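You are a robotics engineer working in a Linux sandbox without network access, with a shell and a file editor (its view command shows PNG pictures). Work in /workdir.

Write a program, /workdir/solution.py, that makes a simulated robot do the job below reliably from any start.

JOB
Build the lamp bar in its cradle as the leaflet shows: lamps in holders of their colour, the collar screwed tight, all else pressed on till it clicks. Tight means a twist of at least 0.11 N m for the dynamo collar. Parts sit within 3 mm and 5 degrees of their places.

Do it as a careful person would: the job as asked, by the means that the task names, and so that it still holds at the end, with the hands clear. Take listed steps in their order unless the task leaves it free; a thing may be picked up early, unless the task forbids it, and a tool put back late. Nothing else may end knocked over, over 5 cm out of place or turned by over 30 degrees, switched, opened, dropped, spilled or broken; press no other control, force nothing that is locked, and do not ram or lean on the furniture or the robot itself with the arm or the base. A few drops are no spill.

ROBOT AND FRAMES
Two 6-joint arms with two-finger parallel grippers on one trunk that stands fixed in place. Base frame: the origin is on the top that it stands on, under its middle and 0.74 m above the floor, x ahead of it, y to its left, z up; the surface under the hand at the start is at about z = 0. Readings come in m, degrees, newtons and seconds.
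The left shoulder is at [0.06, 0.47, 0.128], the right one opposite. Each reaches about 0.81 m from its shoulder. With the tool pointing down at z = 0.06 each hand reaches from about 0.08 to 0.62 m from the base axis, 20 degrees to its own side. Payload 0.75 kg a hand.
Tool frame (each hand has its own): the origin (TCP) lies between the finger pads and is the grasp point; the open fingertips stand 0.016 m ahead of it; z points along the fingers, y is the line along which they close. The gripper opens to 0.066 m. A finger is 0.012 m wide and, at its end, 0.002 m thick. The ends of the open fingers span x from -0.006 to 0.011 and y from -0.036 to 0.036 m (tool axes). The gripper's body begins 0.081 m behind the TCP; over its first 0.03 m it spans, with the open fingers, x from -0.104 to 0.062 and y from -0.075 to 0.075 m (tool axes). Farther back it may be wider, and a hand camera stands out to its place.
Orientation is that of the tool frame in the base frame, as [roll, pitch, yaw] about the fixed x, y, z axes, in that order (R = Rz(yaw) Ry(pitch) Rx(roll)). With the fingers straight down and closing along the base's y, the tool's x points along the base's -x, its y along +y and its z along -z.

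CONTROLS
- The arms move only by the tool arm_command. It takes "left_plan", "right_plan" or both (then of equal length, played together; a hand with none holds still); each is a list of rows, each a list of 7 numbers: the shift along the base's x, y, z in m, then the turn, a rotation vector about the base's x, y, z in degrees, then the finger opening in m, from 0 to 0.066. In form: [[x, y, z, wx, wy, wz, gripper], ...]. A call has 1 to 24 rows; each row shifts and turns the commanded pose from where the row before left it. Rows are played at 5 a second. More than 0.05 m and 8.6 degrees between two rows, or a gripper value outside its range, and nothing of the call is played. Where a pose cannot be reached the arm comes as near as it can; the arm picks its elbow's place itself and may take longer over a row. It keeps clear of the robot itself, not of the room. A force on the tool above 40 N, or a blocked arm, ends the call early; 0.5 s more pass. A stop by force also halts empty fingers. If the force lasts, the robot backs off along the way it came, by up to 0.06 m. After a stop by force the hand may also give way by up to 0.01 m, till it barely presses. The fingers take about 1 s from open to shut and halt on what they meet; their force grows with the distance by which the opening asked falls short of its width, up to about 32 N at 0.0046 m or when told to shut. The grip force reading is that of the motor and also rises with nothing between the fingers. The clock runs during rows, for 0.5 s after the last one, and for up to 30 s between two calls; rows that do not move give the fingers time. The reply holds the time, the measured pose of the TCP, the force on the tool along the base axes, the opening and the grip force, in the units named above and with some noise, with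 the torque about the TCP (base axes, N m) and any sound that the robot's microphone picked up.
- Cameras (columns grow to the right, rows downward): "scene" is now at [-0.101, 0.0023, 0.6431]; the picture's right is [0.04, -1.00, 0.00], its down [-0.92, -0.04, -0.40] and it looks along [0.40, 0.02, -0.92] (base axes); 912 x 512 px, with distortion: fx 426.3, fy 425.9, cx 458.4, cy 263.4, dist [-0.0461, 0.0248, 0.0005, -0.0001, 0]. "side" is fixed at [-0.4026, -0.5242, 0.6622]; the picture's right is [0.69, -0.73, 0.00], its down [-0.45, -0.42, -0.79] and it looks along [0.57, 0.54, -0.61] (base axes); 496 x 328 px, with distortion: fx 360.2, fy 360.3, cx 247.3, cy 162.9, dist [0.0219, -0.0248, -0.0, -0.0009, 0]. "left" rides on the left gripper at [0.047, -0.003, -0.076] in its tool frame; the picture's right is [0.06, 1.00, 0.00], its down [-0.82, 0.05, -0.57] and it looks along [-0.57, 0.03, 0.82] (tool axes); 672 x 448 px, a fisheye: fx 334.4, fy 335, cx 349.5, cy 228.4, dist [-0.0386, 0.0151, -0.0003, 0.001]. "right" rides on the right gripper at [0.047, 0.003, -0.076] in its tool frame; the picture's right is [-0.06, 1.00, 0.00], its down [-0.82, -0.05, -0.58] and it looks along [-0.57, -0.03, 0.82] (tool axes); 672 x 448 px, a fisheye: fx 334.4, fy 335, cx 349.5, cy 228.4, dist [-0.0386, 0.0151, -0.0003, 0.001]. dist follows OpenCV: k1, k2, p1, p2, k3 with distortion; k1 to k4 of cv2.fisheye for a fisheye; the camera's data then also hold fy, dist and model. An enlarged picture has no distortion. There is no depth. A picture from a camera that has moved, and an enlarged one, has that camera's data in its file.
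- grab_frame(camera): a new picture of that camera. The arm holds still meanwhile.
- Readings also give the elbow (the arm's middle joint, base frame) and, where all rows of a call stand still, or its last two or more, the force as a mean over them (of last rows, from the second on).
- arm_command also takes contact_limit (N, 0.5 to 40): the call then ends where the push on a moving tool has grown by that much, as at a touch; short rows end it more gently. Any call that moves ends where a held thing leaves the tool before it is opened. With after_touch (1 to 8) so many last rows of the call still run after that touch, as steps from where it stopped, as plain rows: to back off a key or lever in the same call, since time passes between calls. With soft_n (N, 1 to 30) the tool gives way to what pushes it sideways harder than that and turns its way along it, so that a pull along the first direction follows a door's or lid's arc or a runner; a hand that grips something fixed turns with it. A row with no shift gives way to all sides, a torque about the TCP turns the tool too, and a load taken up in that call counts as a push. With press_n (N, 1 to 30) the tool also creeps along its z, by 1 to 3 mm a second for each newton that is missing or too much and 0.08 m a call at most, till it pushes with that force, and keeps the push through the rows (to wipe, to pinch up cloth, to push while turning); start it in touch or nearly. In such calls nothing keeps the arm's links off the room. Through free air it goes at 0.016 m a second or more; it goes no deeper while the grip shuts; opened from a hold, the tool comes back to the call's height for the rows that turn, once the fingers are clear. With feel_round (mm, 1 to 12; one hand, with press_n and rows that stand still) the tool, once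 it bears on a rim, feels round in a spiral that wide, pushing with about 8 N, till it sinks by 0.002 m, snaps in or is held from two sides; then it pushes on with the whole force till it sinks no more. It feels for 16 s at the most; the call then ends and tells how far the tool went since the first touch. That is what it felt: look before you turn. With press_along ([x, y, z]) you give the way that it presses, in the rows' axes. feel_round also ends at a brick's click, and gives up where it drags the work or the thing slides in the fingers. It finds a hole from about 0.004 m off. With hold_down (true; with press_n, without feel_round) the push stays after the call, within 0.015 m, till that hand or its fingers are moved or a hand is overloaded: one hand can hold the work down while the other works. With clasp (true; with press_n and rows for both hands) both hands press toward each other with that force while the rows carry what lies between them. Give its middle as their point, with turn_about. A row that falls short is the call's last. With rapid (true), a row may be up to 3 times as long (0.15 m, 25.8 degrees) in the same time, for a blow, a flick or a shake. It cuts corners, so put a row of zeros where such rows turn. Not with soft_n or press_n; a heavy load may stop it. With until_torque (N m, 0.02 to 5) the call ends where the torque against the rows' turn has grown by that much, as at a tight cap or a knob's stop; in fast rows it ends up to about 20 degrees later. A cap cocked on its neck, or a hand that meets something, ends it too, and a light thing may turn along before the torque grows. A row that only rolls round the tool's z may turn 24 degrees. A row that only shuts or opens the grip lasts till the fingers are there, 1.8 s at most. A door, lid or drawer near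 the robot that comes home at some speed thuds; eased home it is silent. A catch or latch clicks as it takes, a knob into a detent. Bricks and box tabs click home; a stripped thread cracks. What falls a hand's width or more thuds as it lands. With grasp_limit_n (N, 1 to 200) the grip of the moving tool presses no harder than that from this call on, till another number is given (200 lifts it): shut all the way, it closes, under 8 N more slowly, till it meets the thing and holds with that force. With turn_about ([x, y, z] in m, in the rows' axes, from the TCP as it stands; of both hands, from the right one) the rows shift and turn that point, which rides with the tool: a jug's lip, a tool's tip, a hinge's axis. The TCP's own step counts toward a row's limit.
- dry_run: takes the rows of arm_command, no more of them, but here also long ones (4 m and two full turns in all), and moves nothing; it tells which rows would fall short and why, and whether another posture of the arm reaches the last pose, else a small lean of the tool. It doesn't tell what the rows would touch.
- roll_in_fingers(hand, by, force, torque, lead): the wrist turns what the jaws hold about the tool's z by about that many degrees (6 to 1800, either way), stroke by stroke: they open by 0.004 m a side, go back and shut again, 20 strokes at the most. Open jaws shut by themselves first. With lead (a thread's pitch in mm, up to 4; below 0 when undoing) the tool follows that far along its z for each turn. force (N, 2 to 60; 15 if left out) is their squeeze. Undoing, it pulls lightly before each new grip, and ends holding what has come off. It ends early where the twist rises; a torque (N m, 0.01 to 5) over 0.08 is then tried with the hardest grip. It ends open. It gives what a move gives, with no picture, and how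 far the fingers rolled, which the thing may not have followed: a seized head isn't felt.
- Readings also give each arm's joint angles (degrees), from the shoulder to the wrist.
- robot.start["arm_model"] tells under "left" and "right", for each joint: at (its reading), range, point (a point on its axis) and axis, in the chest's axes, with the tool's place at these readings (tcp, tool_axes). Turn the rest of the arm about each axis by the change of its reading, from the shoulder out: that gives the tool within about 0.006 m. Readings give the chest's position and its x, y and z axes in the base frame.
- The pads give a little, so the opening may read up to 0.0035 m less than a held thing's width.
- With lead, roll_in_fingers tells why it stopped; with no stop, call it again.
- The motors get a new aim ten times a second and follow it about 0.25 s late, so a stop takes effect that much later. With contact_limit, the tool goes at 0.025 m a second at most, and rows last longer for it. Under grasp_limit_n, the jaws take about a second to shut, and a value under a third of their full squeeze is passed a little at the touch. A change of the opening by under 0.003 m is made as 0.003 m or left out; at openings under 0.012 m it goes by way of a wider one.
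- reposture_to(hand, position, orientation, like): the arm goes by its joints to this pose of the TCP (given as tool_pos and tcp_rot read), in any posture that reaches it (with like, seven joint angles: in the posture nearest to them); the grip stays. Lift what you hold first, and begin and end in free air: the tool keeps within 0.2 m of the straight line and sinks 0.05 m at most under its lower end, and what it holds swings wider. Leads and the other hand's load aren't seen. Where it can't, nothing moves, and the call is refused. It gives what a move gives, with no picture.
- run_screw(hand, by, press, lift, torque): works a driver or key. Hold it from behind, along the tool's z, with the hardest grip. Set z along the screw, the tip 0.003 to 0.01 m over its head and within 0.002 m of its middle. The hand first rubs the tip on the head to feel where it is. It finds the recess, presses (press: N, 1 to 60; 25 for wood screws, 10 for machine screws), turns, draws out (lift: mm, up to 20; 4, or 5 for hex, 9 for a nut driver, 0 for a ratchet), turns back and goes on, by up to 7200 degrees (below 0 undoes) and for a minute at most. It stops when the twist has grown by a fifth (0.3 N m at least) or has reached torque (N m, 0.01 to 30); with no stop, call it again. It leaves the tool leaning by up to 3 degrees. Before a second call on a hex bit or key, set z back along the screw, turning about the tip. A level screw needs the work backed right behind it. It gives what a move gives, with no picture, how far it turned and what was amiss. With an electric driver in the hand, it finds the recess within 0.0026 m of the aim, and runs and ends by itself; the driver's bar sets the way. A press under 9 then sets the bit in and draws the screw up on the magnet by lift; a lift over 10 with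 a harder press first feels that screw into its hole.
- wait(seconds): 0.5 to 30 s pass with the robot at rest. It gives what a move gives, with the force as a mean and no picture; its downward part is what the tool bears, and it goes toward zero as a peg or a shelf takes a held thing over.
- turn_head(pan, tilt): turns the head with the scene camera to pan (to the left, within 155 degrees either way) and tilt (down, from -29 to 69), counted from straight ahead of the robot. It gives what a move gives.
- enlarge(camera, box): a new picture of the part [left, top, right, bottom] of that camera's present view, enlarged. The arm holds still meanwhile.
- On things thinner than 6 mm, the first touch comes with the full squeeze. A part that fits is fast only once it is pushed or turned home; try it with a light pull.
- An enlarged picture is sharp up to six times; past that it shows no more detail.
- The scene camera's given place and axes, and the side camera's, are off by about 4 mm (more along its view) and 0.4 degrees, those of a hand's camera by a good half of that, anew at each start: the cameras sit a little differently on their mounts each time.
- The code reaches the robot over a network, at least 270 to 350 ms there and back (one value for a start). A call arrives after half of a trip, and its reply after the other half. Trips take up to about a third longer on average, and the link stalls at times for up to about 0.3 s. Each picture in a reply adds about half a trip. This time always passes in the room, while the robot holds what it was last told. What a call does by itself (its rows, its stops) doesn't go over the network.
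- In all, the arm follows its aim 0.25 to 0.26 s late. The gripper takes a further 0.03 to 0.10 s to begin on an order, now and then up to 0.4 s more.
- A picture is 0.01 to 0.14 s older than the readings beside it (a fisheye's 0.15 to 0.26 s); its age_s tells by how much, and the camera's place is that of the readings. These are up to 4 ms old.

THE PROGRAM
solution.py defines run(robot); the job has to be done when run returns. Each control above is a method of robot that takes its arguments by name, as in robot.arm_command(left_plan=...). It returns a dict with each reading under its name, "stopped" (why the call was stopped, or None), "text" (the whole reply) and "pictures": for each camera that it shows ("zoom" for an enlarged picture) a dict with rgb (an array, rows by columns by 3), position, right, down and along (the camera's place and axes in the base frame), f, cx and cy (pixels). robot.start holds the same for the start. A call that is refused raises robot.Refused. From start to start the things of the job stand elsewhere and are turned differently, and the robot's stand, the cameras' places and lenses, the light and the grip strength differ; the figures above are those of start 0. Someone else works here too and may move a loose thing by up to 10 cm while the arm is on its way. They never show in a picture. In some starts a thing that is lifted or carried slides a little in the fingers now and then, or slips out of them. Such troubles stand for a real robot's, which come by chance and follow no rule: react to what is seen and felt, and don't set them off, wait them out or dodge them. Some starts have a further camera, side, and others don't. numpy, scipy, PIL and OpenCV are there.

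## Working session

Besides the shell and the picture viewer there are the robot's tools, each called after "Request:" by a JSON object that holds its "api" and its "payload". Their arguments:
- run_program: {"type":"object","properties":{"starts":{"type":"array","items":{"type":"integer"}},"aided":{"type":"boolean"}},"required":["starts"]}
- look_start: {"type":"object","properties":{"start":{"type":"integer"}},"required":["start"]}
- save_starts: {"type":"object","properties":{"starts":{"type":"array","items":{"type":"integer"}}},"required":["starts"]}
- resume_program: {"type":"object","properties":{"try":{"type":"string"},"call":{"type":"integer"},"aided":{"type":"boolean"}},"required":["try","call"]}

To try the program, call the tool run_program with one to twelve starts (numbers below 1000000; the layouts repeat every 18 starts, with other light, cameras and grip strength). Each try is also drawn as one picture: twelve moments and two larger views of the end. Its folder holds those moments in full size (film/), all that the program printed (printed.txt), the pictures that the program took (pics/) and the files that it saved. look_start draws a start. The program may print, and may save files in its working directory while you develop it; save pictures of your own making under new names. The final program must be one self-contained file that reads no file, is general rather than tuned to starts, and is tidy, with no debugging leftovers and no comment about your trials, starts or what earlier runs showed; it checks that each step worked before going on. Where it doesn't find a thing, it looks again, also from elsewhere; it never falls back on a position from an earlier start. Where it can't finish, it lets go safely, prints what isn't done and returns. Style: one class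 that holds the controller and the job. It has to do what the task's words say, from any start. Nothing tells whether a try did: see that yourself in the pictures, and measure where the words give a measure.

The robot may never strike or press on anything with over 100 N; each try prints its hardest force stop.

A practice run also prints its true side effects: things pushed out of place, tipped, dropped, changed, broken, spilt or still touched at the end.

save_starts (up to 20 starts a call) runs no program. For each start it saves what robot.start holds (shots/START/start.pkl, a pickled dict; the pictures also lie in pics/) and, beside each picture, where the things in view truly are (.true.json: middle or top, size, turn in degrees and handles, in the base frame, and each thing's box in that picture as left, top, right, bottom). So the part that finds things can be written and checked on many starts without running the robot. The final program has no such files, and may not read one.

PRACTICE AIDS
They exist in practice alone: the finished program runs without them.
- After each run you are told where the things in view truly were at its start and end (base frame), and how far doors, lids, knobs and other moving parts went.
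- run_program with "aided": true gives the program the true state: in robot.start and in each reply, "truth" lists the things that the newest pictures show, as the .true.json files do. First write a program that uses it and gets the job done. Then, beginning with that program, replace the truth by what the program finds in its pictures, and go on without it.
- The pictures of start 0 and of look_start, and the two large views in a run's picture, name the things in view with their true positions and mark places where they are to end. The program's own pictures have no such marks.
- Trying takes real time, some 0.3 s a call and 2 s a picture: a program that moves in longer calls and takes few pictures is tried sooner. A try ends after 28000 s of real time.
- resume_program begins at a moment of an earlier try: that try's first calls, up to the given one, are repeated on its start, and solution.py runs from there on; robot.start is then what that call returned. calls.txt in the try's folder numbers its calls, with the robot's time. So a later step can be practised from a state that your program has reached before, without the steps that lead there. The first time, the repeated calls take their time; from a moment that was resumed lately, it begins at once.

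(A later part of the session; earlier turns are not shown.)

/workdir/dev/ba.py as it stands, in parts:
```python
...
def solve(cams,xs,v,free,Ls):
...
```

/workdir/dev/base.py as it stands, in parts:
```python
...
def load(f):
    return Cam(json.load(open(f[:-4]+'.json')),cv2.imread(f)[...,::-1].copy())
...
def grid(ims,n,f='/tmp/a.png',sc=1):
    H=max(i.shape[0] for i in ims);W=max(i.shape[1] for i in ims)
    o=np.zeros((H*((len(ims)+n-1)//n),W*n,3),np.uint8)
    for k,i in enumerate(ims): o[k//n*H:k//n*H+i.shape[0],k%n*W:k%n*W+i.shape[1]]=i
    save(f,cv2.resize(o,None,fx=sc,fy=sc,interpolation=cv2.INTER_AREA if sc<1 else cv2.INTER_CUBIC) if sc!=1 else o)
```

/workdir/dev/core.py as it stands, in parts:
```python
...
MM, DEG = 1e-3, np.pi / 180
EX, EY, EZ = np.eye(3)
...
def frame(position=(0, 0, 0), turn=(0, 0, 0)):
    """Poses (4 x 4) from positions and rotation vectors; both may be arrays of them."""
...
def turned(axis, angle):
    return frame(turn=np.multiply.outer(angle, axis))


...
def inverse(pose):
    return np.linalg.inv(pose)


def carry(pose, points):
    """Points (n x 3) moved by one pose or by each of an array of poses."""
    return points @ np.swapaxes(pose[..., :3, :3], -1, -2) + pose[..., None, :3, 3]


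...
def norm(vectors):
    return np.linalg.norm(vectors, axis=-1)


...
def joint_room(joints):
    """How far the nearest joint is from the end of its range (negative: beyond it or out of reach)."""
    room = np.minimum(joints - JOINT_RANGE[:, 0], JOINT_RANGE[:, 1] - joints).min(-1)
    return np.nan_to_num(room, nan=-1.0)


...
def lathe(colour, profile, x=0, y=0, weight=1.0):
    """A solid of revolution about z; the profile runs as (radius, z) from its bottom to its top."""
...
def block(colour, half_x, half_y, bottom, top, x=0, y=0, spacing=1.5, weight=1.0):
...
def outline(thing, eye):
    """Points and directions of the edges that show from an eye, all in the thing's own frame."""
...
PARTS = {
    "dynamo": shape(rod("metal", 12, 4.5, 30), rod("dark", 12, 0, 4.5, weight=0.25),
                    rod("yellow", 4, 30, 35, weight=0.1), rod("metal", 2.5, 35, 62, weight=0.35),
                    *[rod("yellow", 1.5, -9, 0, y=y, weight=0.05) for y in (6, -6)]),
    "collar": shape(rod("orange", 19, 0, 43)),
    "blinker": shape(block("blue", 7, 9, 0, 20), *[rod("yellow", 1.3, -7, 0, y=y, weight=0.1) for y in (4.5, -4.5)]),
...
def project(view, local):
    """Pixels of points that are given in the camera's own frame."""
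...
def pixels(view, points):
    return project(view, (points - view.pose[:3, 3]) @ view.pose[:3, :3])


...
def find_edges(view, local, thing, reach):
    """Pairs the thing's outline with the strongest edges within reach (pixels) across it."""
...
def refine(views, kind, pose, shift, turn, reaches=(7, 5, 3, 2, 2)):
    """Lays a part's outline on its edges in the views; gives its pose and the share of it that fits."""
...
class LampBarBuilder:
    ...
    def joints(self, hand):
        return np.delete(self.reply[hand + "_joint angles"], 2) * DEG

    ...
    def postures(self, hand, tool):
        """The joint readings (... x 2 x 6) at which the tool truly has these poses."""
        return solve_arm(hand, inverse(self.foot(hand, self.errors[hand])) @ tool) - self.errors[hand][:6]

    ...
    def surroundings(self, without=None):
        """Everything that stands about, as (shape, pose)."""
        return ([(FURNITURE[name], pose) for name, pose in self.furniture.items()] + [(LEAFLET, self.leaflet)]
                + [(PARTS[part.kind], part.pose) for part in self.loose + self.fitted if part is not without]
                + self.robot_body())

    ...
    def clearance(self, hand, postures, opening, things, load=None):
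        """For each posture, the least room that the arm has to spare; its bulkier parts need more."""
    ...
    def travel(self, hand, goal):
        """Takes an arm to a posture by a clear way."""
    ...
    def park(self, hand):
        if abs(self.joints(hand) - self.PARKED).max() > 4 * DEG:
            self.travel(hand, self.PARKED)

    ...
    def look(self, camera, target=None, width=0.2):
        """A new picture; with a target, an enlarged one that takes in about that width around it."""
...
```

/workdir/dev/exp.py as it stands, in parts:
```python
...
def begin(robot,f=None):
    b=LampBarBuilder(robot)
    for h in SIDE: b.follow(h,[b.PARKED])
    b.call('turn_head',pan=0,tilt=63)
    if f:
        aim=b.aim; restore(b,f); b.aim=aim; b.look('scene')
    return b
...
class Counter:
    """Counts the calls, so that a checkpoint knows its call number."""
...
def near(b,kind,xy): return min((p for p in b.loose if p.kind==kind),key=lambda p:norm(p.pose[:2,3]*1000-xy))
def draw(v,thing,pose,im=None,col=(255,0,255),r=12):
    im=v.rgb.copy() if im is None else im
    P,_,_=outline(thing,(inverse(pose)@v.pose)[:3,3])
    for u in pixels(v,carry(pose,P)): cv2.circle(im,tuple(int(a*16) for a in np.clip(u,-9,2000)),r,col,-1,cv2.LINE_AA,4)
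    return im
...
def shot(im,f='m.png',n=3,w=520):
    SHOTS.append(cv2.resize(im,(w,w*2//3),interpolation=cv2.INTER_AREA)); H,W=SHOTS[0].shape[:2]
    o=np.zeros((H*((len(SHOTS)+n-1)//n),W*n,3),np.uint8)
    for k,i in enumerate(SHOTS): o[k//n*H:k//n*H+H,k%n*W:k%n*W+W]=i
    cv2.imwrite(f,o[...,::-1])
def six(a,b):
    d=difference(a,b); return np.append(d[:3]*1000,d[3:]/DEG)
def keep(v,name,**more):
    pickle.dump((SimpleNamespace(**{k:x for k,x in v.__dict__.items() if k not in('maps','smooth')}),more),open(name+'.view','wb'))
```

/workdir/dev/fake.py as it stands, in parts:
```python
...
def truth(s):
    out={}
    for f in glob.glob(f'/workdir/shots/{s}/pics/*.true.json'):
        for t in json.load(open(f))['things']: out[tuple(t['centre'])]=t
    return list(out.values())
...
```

Request:
{"api": "resume_program", "payload": {"try": "012_start0", "call": 18}}

```text
start 0: the program ran to its end; ended at 44 s after 19 calls; force stops 0; side effects: nl lamp1 is still touched; picture: runs/013_start0/film.png
truly, at the start (base frame, m): dynamo middle [0.286, -0.333, 0.012], turned -116.0 degrees; dynamo collar middle [0.322, -0.232, 0.021], turned 105.0 degrees; blinker block middle [0.218, -0.125, 0.012], turned 50.0 degrees; red lamp middle [0.377, -0.019, 0.007], turned -158.0 degrees; green lamp middle [0.383, 0.028, 0.007], turned -51.0 degrees; yellow lamp middle [0.305, 0.321, 0.013], turned 18.0 degrees; yellow lamp middle [0.379, 0.221, 0.007], turned 155.0 degrees; green lamp middle [0.319, 0.383, 0.007], turned -101.0 degrees; red lamp middle [0.239, 0.114, 0.007], turned -145.0 degrees; lamp lens middle [0.378, 0.094, 0.012], turned -107.0 degrees; lamp lens middle [0.144, 0.267, 0.012], turned 90.0 degrees; lamp lens middle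 [0.239, 0.441, 0.012], turned -38.0 degrees; lamp lens middle [0.256, 0.374, 0.012], turned -89.0 degrees; lamp lens middle [0.368, 0.437, 0.012], turned -124.0 degrees; lamp lens middle [0.23, 0.203, 0.012], turned 125.0 degrees; propeller middle [0.047, -0.3, 0.008], turned -71.0 degrees
truly, at the end (base frame, m): dynamo middle [0.286, -0.333, 0.012], turned -116.0 degrees; dynamo collar middle [0.322, -0.232, 0.021], turned 105.0 degrees; blinker block middle [0.218, -0.125, 0.012], turned 50.0 degrees; red lamp middle [0.377, -0.019, 0.007], turned -158.0 degrees; green lamp middle [0.171, 0.161, 0.034], turned 20.0 degrees; yellow lamp middle [0.305, 0.321, 0.013], turned 18.0 degrees; yellow lamp middle [0.379, 0.221, 0.007], turned 155.0 degrees; green lamp middle [0.319, 0.383, 0.007], turned -101.0 degrees; red lamp middle [0.239, 0.114, 0.007], turned -145.0 degrees; lamp lens middle [0.378, 0.094, 0.012], turned -107.0 degrees; lamp lens middle [0.144, 0.267, 0.012], turned 90.0 degrees; lamp lens middle [0.239, 0.441, 0.012], turned -38.0 degrees; lamp lens middle [0.256, 0.374, 0.012], turned -89.0 degrees; lamp lens middle [0.368, 0.437, 0.012], turned -124.0 degrees; lamp lens middle [0.23, 0.203, 0.012], turned 125.0 degrees; propeller middle [0.047, -0.3, 0.008], turned -71.0 degrees
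[-5.67 -6.15 19.04] [ 0.78  0.02 -0.62]
hand only [ 0.3   0.    0.01  0.05 -0.06  0.06] 0.4375
scene only [-0.02 -0.25  0.44 -0.08 -0.47 -0.11] 0.518232330032017
both [ 0.19 -0.17  0.26  0.49 -0.07  0.62] 0.6650219668041576
18 miss [ -0.52   1.23 -16.72] ang [0.19 0.12 0.1 ] F [-3.3, 5.3, 0.9] 's z of: [200.0, -150.0]
14 miss [  0.36   0.89 -13.04] ang [ 0.05 -0.04 -0.11] F [-0.4, -0.5, 2.4] 's z of: [200.0, -150.0]
12 miss [  0.18  -0.94 -11.48] ang [-0.15 -0.16  0.06] F [0.6, -0.8, 2.4] 's z of: [200.0, -150.0]
10 miss [  0.03  -0.64 -10.05] ang [-0.   -0.01 -0.12] F [-0.9, 1.3, 2.4] 's z of: [200.0, -150.0]
8 miss [ 0.21  0.59 -9.78] ang [-0.1  -0.19  0.08] F [-3.9, 6.3, 1.6] 's z of: [200.0, -150.0]
6 miss [ 0.09  0.42 -8.65] ang [-0.06  0.01  0.06] F [1.0, -2.0, 4.3] 's z of: [200.0, -150.0]
4 miss [ 0.05  0.46 -7.63] ang [0.04 0.07 0.09] F [0.0, -1.4, 6.4] 's z of: [200.0, -150.0]
2 miss [ 0.14  0.08 -6.13] ang [0.1  0.04 0.11] F [-0.1, -1.7, 6.3] 's z of: [190.0, -150.0]
0 miss [ 0.12  0.24 -5.21] ang [0.2  0.1  0.04] F [0.1, -1.1, 7.4] 's z of: [190.0, -150.0]
-2 miss [ 0.15  0.31 -4.33] ang [0.15 0.01 0.14] F [0.5, -1.9, 9.0] 's z of: [190.0, -150.0]
-4 miss [ 0.15  0.33 -3.83] ang [ 0.2  -0.02  0.16] F [0.2, -1.4, 10.6] 's z of: [190.0, -150.0]
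-6 miss [ 0.17  0.25 -3.43] ang [ 0.26 -0.05  0.19] F [-0.2, -1.2, 12.6] 's z of: [190.0, -150.0]
-8 miss [0.1  0.2  0.56] ang [ 0.16 -0.11  0.18] F [0.9, -1.8, 10.8] 's z of: [190.0, -150.0] | heard: snap
CHECKPOINT b 37
```

View /workdir/runs/013_start0/m.png

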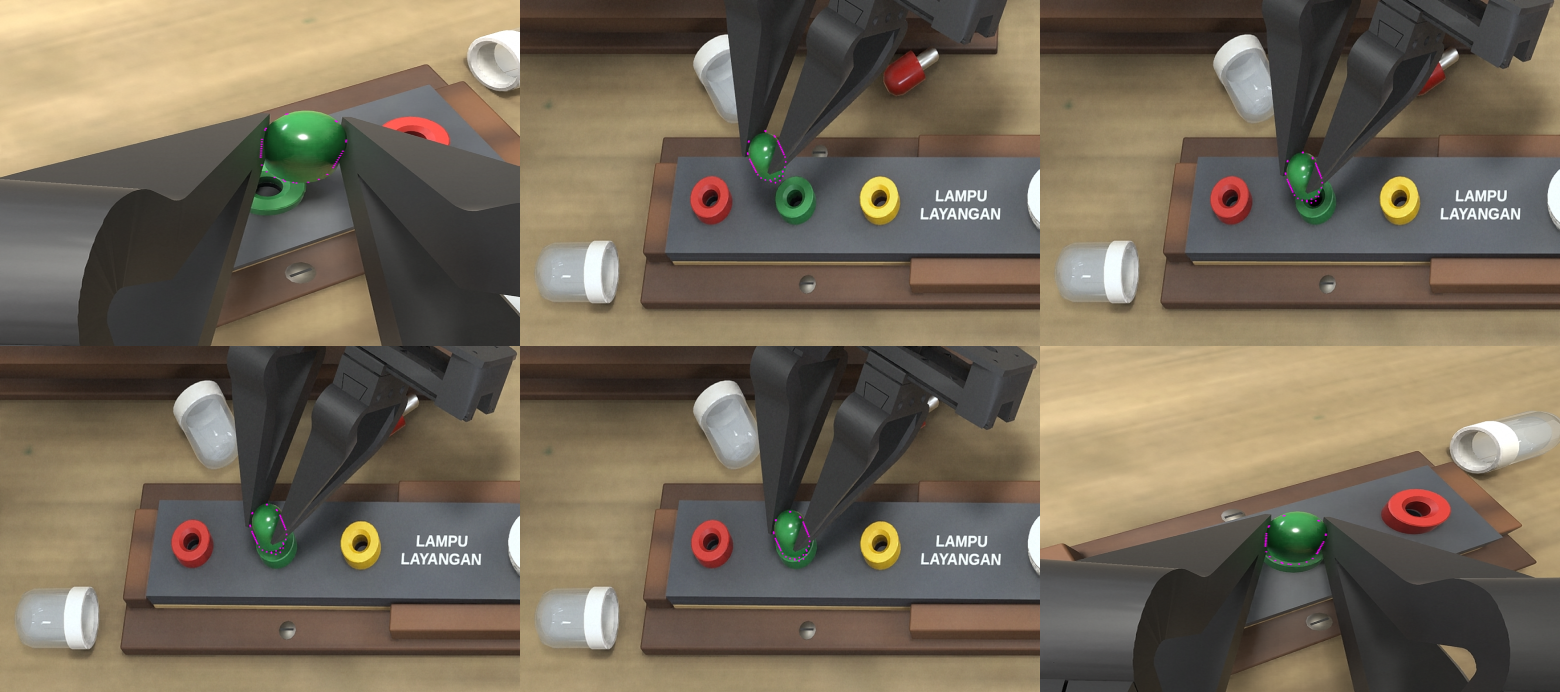

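```bash
cd /workdir/dev
python - <<'E'
from fake import *
seen=set()
for t in truth(0):
    if t['name'] not in seen: seen.add(t['name']); print({k:v for k,v in t.items() if k!='box'})
E
cat > ../solution.py <<'E'
import sys; sys.path.insert(0,'/workdir/dev')
from exp import *
def run(robot):
    b=begin(Counter(robot),'/workdir/runs/011_start0/state.pkl'); h='right'
    dyn=SimpleNamespace(kind='dynamo',pose=frame((0.292,-0.333,0.012))@turned(EZ,-116*DEG)@turned(EY,90*DEG)@frame((0,0,-0.0265)))
    b.loose.append(dyn)
    for p,w in (dyn,0.11),(near(b,'collar',(0,0)),0.09),(near(b,'blinker',(0,0)),0.06),(near(b,'cap',(0,0)),0.06),(near(b,'propeller',(0,0)),0.1),(near(b,'lens',(390,107)),0.07):
        c=(p.pose@[*PARTS[p.kind].middle,1])[:3]; n=0
        for az,el in (0,88),(0,45),(120,45),(240,45),(60,35),(180,35),(300,35):
            d=np.array([np.cos(az*DEG)*np.cos(el*DEG),np.sin(az*DEG)*np.cos(el*DEG),np.sin(el*DEG)]); eye=c+0.15*d; best=None
            for roll in range(0,360,30):
              for off in 0,15,-10:
                cam=frame(eye)@turned(EZ,az*DEG)@turned(EY,(90-el)*DEG)@turned(EX,np.pi)@turned(EZ,roll*DEG)@turned(EX,-(off+10)*DEG)
                T=cam@inverse(b.mount[h]); q=b.postures(h,T)[0]
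                if joint_room(q)>5*DEG and b.clearance(h,q[None],0.066,b.surroundings())[0]>0.008:
                    cost=norm(q-b.joints(h))+abs(off)*0.05
                    if best is None or cost<best[0]: best=cost,q
            if best is None or n>=4: continue
            try: b.travel(h,best[1])
            except Trouble as e: print(e); continue
            v=b.look(h,c,w); keep(v,f'{p.kind}{n}',pose=p.pose); n+=1; shot(v.rgb,n=4,w=420)
    b.park(h)
E
```

```text
{'name': 'dynamo', 'centre': [0.286, -0.333, 0.012], 'size': [0.024, 0.024, 0.071], 'yaw': -116.0, 'tilt': 90, 'foot_top_z': [0.0, 0.024]}
{'name': 'dynamo collar', 'centre': [0.322, -0.232, 0.021], 'size': [0.038, 0.038, 0.043], 'yaw': 105.0, 'tilt': 0, 'foot_top_z': [0.0, 0.043]}
{'name': 'blinker block', 'centre': [0.218, -0.125, 0.012], 'size': [0.018, 0.014, 0.027], 'yaw': 50.0, 'tilt': 103, 'foot_top_z': [0.0, 0.023]}
{'name': 'red lamp', 'centre': [0.377, -0.019, 0.007], 'size': [0.014, 0.014, 0.03], 'yaw': -158.0, 'tilt': 90, 'foot_top_z': [0.0, 0.014]}
{'name': 'green lamp', 'centre': [0.383, 0.028, 0.007], 'size': [0.014, 0.014, 0.03], 'yaw': -51.0, 'tilt': 90, 'foot_top_z': [0.0, 0.014]}
{'name': 'yellow lamp', 'centre': [0.305, 0.321, 0.013], 'size': [0.014, 0.014, 0.03], 'yaw': 18.0, 'tilt': 90, 'foot_top_z': [0.006, 0.021]}
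{'name': 'lamp lens', 'centre': [0.378, 0.094, 0.012], 'size': [0.024, 0.024, 0.034], 'yaw': -107.0, 'tilt': 90, 'foot_top_z': [0.0, 0.024]}
{'name': 'propeller', 'centre': [0.047, -0.3, 0.008], 'size': [0.133, 0.119, 0.016], 'yaw': -71.0, 'tilt': 0, 'foot_top_z': [0.0, 0.016]}
```

Request:
{"api": "run_program", "payload": {"starts": [0]}}

```text
start 0: the program ran to its end; ended at 122 s after 55 calls; force stops 0; side effects: none; picture: runs/014_start0/film.png
truly, at the start (base frame, m): dynamo middle [0.286, -0.333, 0.012], turned -116.0 degrees; dynamo collar middle [0.322, -0.232, 0.021], turned 105.0 degrees; blinker block middle [0.218, -0.125, 0.012], turned 50.0 degrees; red lamp middle [0.377, -0.019, 0.007], turned -158.0 degrees; green lamp middle [0.383, 0.028, 0.007], turned -51.0 degrees; yellow lamp middle [0.305, 0.321, 0.013], turned 18.0 degrees; yellow lamp middle [0.379, 0.221, 0.007], turned 155.0 degrees; green lamp middle [0.319, 0.383, 0.007], turned -101.0 degrees; red lamp middle [0.239, 0.114, 0.007], turned -145.0 degrees; lamp lens middle [0.378, 0.094, 0.012], turned -107.0 degrees; lamp lens middle [0.144, 0.267, 0.012], turned 90.0 degrees; lamp lens middle [0.239, 0.441, 0.012], turned -38.0 degrees; lamp lens middle [0.256, 0.374, 0.012], turned -89.0 degrees; lamp lens middle [0.368, 0.437, 0.012], turned -124.0 degrees; lamp lens middle [0.23, 0.203, 0.012], turned 125.0 degrees; propeller middle [0.047, -0.3, 0.008], turned -71.0 degrees
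truly, at the end (base frame, m): dynamo middle [0.286, -0.333, 0.012], turned -116.0 degrees; dynamo collar middle [0.322, -0.232, 0.021], turned 105.0 degrees; blinker block middle [0.218, -0.125, 0.012], turned 50.0 degrees; red lamp middle [0.377, -0.019, 0.007], turned -158.0 degrees; green lamp middle [0.383, 0.028, 0.007], turned -51.0 degrees; yellow lamp middle [0.305, 0.321, 0.013], turned 18.0 degrees; yellow lamp middle [0.379, 0.221, 0.007], turned 155.0 degrees; green lamp middle [0.319, 0.383, 0.007], turned -101.0 degrees; red lamp middle [0.239, 0.114, 0.007], turned -145.0 degrees; lamp lens middle [0.378, 0.094, 0.012], turned -107.0 degrees; lamp lens middle [0.144, 0.267, 0.012], turned 90.0 degrees; lamp lens middle [0.239, 0.441, 0.012], turned -38.0 degrees; lamp lens middle [0.256, 0.374, 0.012], turned -89.0 degrees; lamp lens middle [0.368, 0.437, 0.012], turned -124.0 degrees; lamp lens middle [0.23, 0.203, 0.012], turned 125.0 degrees; propeller middle [0.047, -0.3, 0.008], turned -71.0 degrees
no clear way for the arm
```

View /workdir/runs/014_start0/m.png

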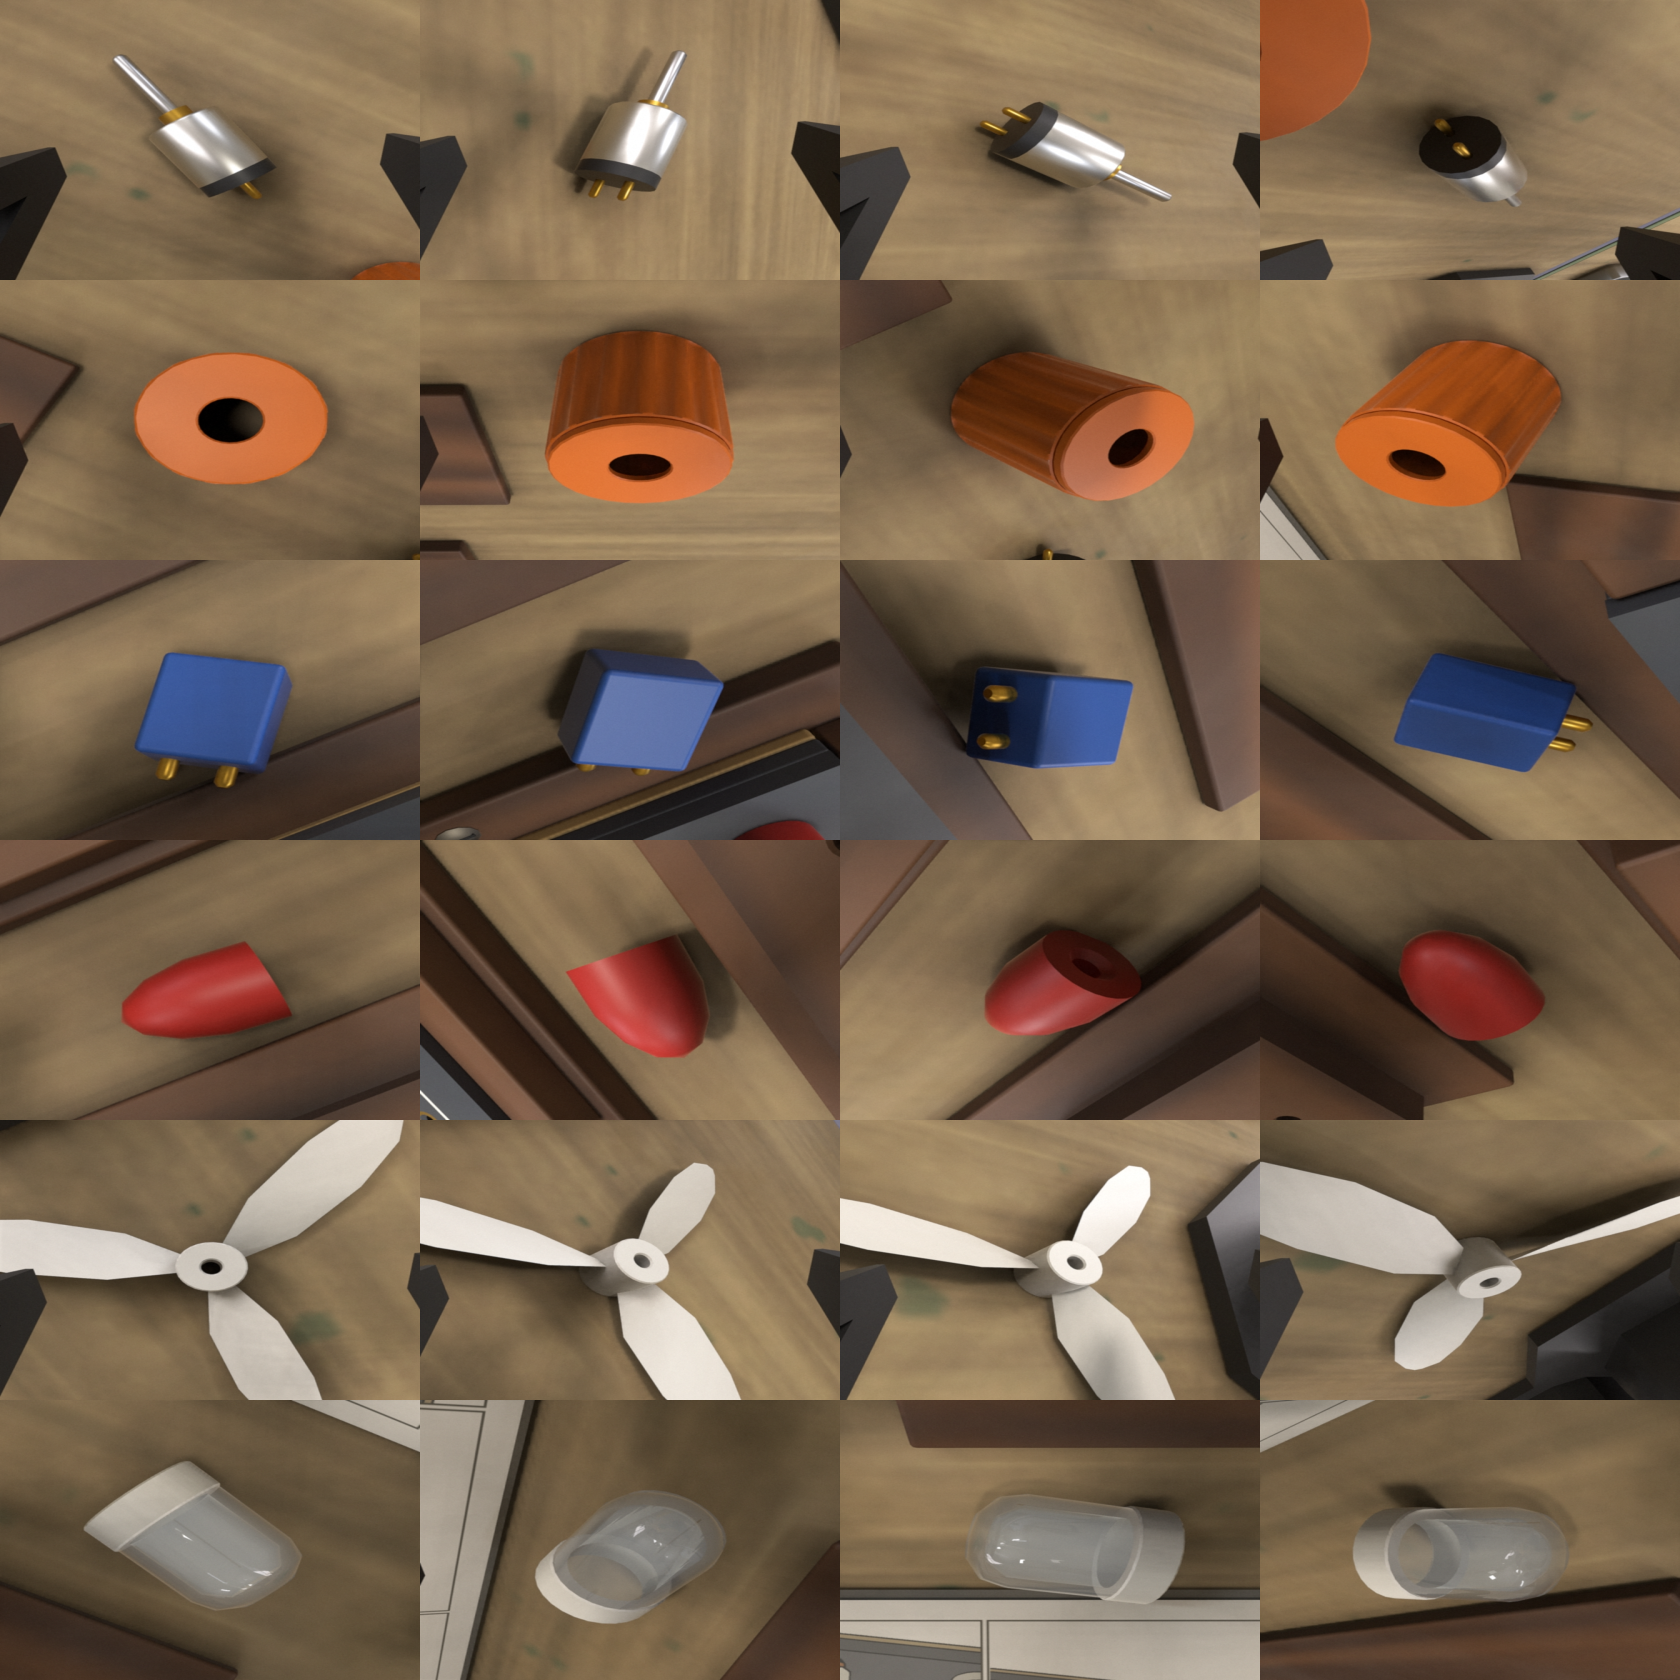

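```bash
cd /workdir/dev; cat > t9.py <<'E'
from exp import *
from base import grid
import sys
def loadv(f):
    v,more=pickle.load(open('/workdir/runs/'+f+'.view','rb')); v.smooth=cv2.GaussianBlur(v.rgb.astype(np.float32),(0,0),0.8); return v,SimpleNamespace(**more)
if __name__=='__main__':
  ims=[]
  for k in sys.argv[1:]:
    L=[loadv(f'014_start0/{k}{i}') for i in range(4)]; V=[l[0] for l in L]; P=L[0][1].pose; print(V[0].rgb.shape,V[0].grain)
    for v in V: v.free[:]=1; v.blur=2; v.smooth=cv2.GaussianBlur(v.rgb.astype(np.float32),(0,0),1.5)
    best=None
    for fl in (0,np.pi) if k=='dynamo' else (0,):
      for r in ((0,45,90,135) if k=='dynamo' else (0,)):
        Q=P@frame((0,0,.0265))@turned(EY,fl)@frame((0,0,-.0265))@turned(EZ,r*DEG)
        Q,sh=refine(V,k,Q,4*MM,15*DEG,(30,20,14,10,7,5,3,2))
        if best is None or sh>best[0]: best=sh,Q
    sh,P=best; print(k,sh,P[:3,3]*1000,P[:3,:3].T)
    for v in V:
        Q,s=refine([v],k,P,0.7*MM,0.5*DEG,(5,3,2)); print('  ',six(P,Q),s)
        im=draw(v,PARTS[k],Q,r=18); u=pixels(v,(Q@[*PARTS[k].middle,1])[:3]); r=int(v.grain*{'propeller':45,'dynamo':48,'collar':34}.get(k,24))
        ims.append(cv2.resize(cv2.getRectSubPix(im,(2*r,2*r),tuple(map(float,u))),(440,440),interpolation=cv2.INTER_AREA))
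  grid(ims,4)
E
python t9.py dynamo blinker cap
```

```text
(672, 672, 3) 5.3874279789740545
dynamo 0.245335221251349 [ 302.6441 -311.8008   14.041 ] [[ 0.8703 -0.4217 -0.2543]
 [ 0.2242 -0.1205  0.9671]
 [-0.4385 -0.8987 -0.0104]]
   [0.1873 0.4152 0.011  0.1889 0.1632 0.155 ] 0.30584333293394156
   [ 0.4637  0.0328  0.3844  0.3148 -0.0811 -0.4821] 0.3476165402496215
   [-0.4189 -0.2802  0.2222  0.2822 -0.084   0.3955] 0.44870568096637725
   [ 0.2923 -0.2018 -0.2918  0.1022 -0.2117  0.916 ] 0.15480382112639673
(672, 672, 3) 10.633256226291445
blinker 0.06662305453602149 [ 219.8762 -121.0137   11.7736] [[ 0.8343  0.5239 -0.1716]
 [ 0.2353 -0.0568  0.9703]
 [ 0.4986 -0.8499 -0.1706]]
   [-0.0689  0.0965  0.1664  0.1518  0.0057 -0.236 ] 0.10469448313289628
   [0.1114 0.0269 0.101  0.1262 0.1007 0.0447] 0.09284935319473975
   [-0.1714  0.1852  0.0589 -0.1292 -0.032   0.0335] 0.06384853281817593
   [-0.0711  0.2277  0.0659  0.1542  0.1705 -0.4041] 0.11731919065056005
(672, 672, 3) 10.639751558035732
cap 0.1679730536395614 [243.8805  -3.2301   7.1422] [[-0.0123 -0.073  -0.9973]
 [ 0.9949 -0.1003 -0.0049]
 [-0.0996 -0.9923  0.0738]]
   [ 0.068  -0.024   0.0567 -0.0175 -0.0041 -0.08  ] 0.16619918545087178
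   [-0.0637 -0.3728  0.186  -0.0197  0.0009 -0.0146] 0.08304155459169482
   [-0.039   0.0421 -0.0111 -0.1963  0.0325  0.1705] 0.18065361921177353
   [-0.1586  0.0807  0.269   0.0847 -0.0165 -0.1081] 0.22851200614656722
```

View /tmp/a.png

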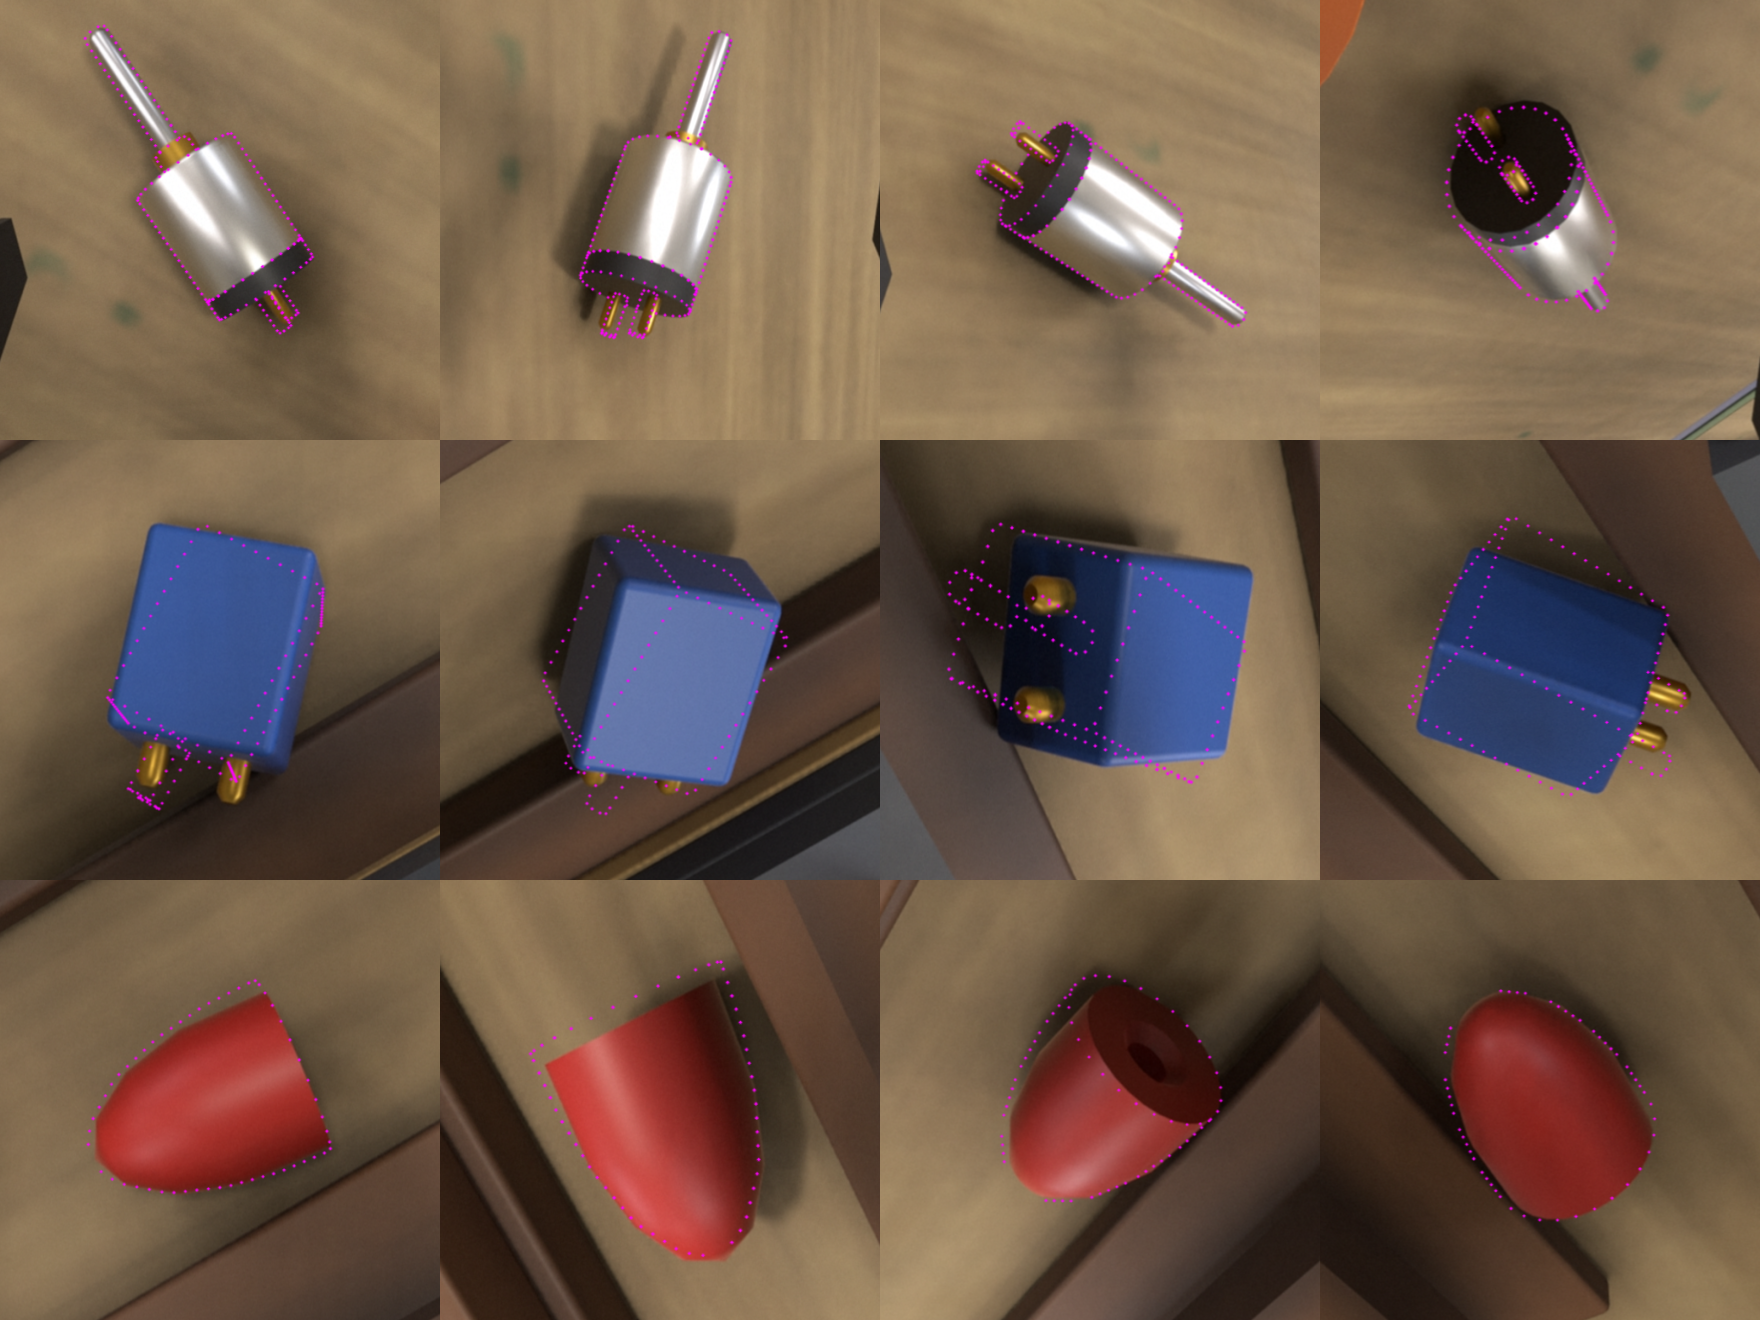

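```bash
cd /workdir/dev; cat > t10.py <<'E'
from t9 import *
from scipy.optimize import minimize
def mk(*s): return SimpleNamespace(solids=s,creases=True,gap=lambda p:np.min([x.gap(p) for x in s],0))
def pin(r,l,**k): return lathe('yellow',[(0,-l),(r*0.55,-l),(r,-l+1.2*r),(r,0),(0,0)],**k)
M={'dynamo':(lambda d:mk(rod('metal',12,d[0],d[1]),rod('dark',12,0,d[0]),rod('yellow',d[2],d[1],d[3]),rod('metal',d[4],d[3],d[5]),pin(d[6],d[7],y=d[8]),pin(d[9],d[7],y=-d[8])),[4.5,30,4,34,2,62,1.5,8.5,6,1.5]),
'blinker':(lambda d:mk(block('blue',d[0],d[1],0,d[2]),pin(d[3],d[4],y=d[5]),pin(d[6],d[4],y=-d[5])),[7,9,21,1.3,6,4.5,1.3]),
'cap':(lambda d:mk(lathe('red',[(0,0),(d[0],0),(d[1],6),(d[2],10),(d[3],14),(d[4],18),(d[5],d[6]-1.5),(0.8,d[6]),(0,d[6])])),[9,8.9,8.5,7.6,5.8,3,22.5]),
'lens':(lambda d:mk(lathe('glass',[(0,d[0]),(d[1],d[0]),(d[2],23),(d[3],26.5),(d[4],30),(d[5],32.5),(1,d[6]),(0,d[6])]),rod('white',d[7],0,d[0])),[7.5,11,11,10.4,8.4,5,34,12]),
'collar':(lambda d:mk(rod('orange',d[0],0,d[1]),rod('orange',d[2],d[1],d[3]),rod('dark',d[4],d[3]-.05,d[3]+.05)),[19,40,18.5,43,6.5]),
'propeller':(lambda d:mk(rod('pale',d[0],0,d[1]),rod('dark',d[2],d[1]-.05,d[1]+.05)),[7.5,16,2.2])}
ims=[]
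for k in sys.argv[1:]:
    L=[loadv(f'014_start0/{k}{i}') for i in range(4)]; V=[l[0] for l in L]; P=L[0][1].pose
    for v in V: v.free[:]=1; v.blur=2; v.smooth=cv2.GaussianBlur(v.rgb.astype(np.float32),(0,0),1.5)
    f,d=M[k]; d=np.array(d,float); PARTS[k].solids=f(d).solids; PARTS[k].gap=f(d).gap
    if k=='dynamo': P=frame((.3026,-.3118,.014)); P[:3,:3]=Rotation.from_matrix(np.array([[0.8703,-0.4217,-0.2543],[0.2242,-0.1205,0.9671],[-0.4385,-0.8987,-0.0104]]).T).as_matrix()
    best=None
    for r in {'dynamo':(0,15,30),'blinker':(0,45,70,90,110)}.get(k,(0,)):
        Q,sh=refine(V,k,P@turned(EZ,r*DEG),4*MM,15*DEG,(20,14,10,7,5,3,2))
        if best is None or sh>best[0]: best=sh,Q
    sh,P=best; Qs=[P]*4
    for it,reach in enumerate((8,6,4,3,3,2,2)):
        th=f(d); PARTS[k].solids=th.solids; PARTS[k].gap=th.gap
        P,_=refine(V,k,P,2*MM,5*DEG,(reach,reach)); Qs=[refine([v],k,P,0.5*MM,0.1*DEG,(reach,reach))[0] for v in V]
        # dimension step: move edge points with the nearest skin/rim displacement
        A=[];r=[];w=[]
        for v,Q in zip(V,Qs):
            loc=inverse(v.pose)@Q; pr=find_edges(v,loc,th,reach*2); eye=inverse(loc)[:3,3]
            miss=dot(project(v,carry(loc,pr.points))-pr.spots,pr.across); cols=[]
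            for i in range(len(d)):
                e=d.copy(); e[i]+=0.02; Pn,_,_=outline(f(e),eye); D=Pn[norm(pr.points[:,None]-Pn).argmin(1)]-pr.points; D[norm(D)>0.1*MM]=0
                cols.append(dot(project(v,carry(loc,pr.points+D))-project(v,carry(loc,pr.points)),pr.across)/0.02)
            A.append(np.array(cols).T); r.append(miss); w.append(pr.weight/(1+(miss/reach)**2))
        A=np.vstack(A);r=np.concatenate(r);w=np.concatenate(w)
        d=d-np.linalg.solve(A.T@(A*w[:,None])+30*np.eye(len(d)),A.T@(r*w))
    print(k,d,P[:3,3]*1000,P[:3,:3].T.ravel(),[six(P,Q)[:3] for Q in Qs])
    for v,Q in zip(V,Qs):
        im=draw(v,f(d),Q,r=18); u=pixels(v,(Q@[*PARTS[k].middle,1])[:3]); r=int(v.grain*{'propeller':25,'dynamo':48,'collar':34}.get(k,24))
        ims.append(cv2.resize(cv2.getRectSubPix(im,(2*r,2*r),tuple(map(float,u))),(300,300),interpolation=cv2.INTER_AREA))
grid(ims,4)
E
OMP_NUM_THREADS=1 timeout 500 python t10.py dynamo blinker cap lens collar propeller
```

```text
dynamo [ 4.8754 30.0417  4.845  33.8594  1.431  60.8638  0.6345  8.0327  5.4248 -0.0003] [ 302.4908 -311.7323   13.8511] [ 0.8997 -0.4363  0.0121 -0.0009  0.0258  0.9997 -0.4364 -0.8995  0.0228] [array([0.1609, 0.1525, 0.1361]), array([0.0685, 0.0494, 0.048 ]), array([-0.2456,  0.0209,  0.2806]), array([ 0.2023, -0.0423,  0.0365])]
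blinker [ 7.0982  9.0624 21.0857  1.4156  6.0103  4.5525  1.9466] [ 221.3816 -120.0221   13.9976] [-0.0076 -0.2996  0.954  -0.8405 -0.515  -0.1684  0.5418 -0.8032 -0.2478] [array([-0.0165,  0.0462, -0.0936]), array([-0.0214, -0.0087, -0.0061]), array([-0.0554,  0.0833,  0.2045]), array([-0.0574, -0.0556, -0.0754])]
cap [ 9.1045  8.9922  8.8803  7.8712  6.2768  3.5886 23.1346] [244.7383  -3.1856   7.754 ] [ 0.0052 -0.0641 -0.9979  0.9885 -0.1506  0.0149 -0.1512 -0.9865  0.0626] [array([ 0.0062, -0.0891, -0.0025]), array([-0.0007, -0.0352,  0.1334]), array([ 0.0692, -0.0585, -0.1844]), array([-0.068 ,  0.22  ,  0.0956])]
lens [ 7.8866 11.9481 11.8867 10.8099  9.6653  5.6546 33.5848 12.2941] [388.6597 105.7854  12.7975] [ 0.0039 -0.0356 -0.9994  0.9684 -0.2491  0.0127 -0.2494 -0.9678  0.0335] [array([ 0.1182, -0.0521,  0.0988]), array([-0.1853,  0.0062,  0.1175]), array([-0.159 ,  0.0138,  0.2587]), array([ 0.0566, -0.3703,  0.12  ])]
collar [19.3431 40.0814 18.8195 42.8425  6.3524] [ 329.5228 -236.0238    0.9202] [ 0.9743  0.2247  0.0135 -0.2247  0.9744 -0.0075 -0.0148  0.0042  0.9999] [array([ 0.2097, -0.2113,  0.1771]), array([0.3034, 0.08  , 0.2434]), array([-0.0613,  0.1419,  0.1018]), array([-0.1127,  0.0044,  0.0157])]
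propeller [ 8.3809 16.343   2.3217] [  67.1707 -298.7005   -1.0953] [ 0.1757  0.9844 -0.0065 -0.9844  0.1758  0.0051  0.0061  0.0055  1.    ] [array([-0.106 ,  0.1322,  0.0296]), array([0.1239, 0.0404, 0.143 ]), array([ 0.0652, -0.1999,  0.1853]), array([-0.0336,  0.0529, -0.0049])]
```

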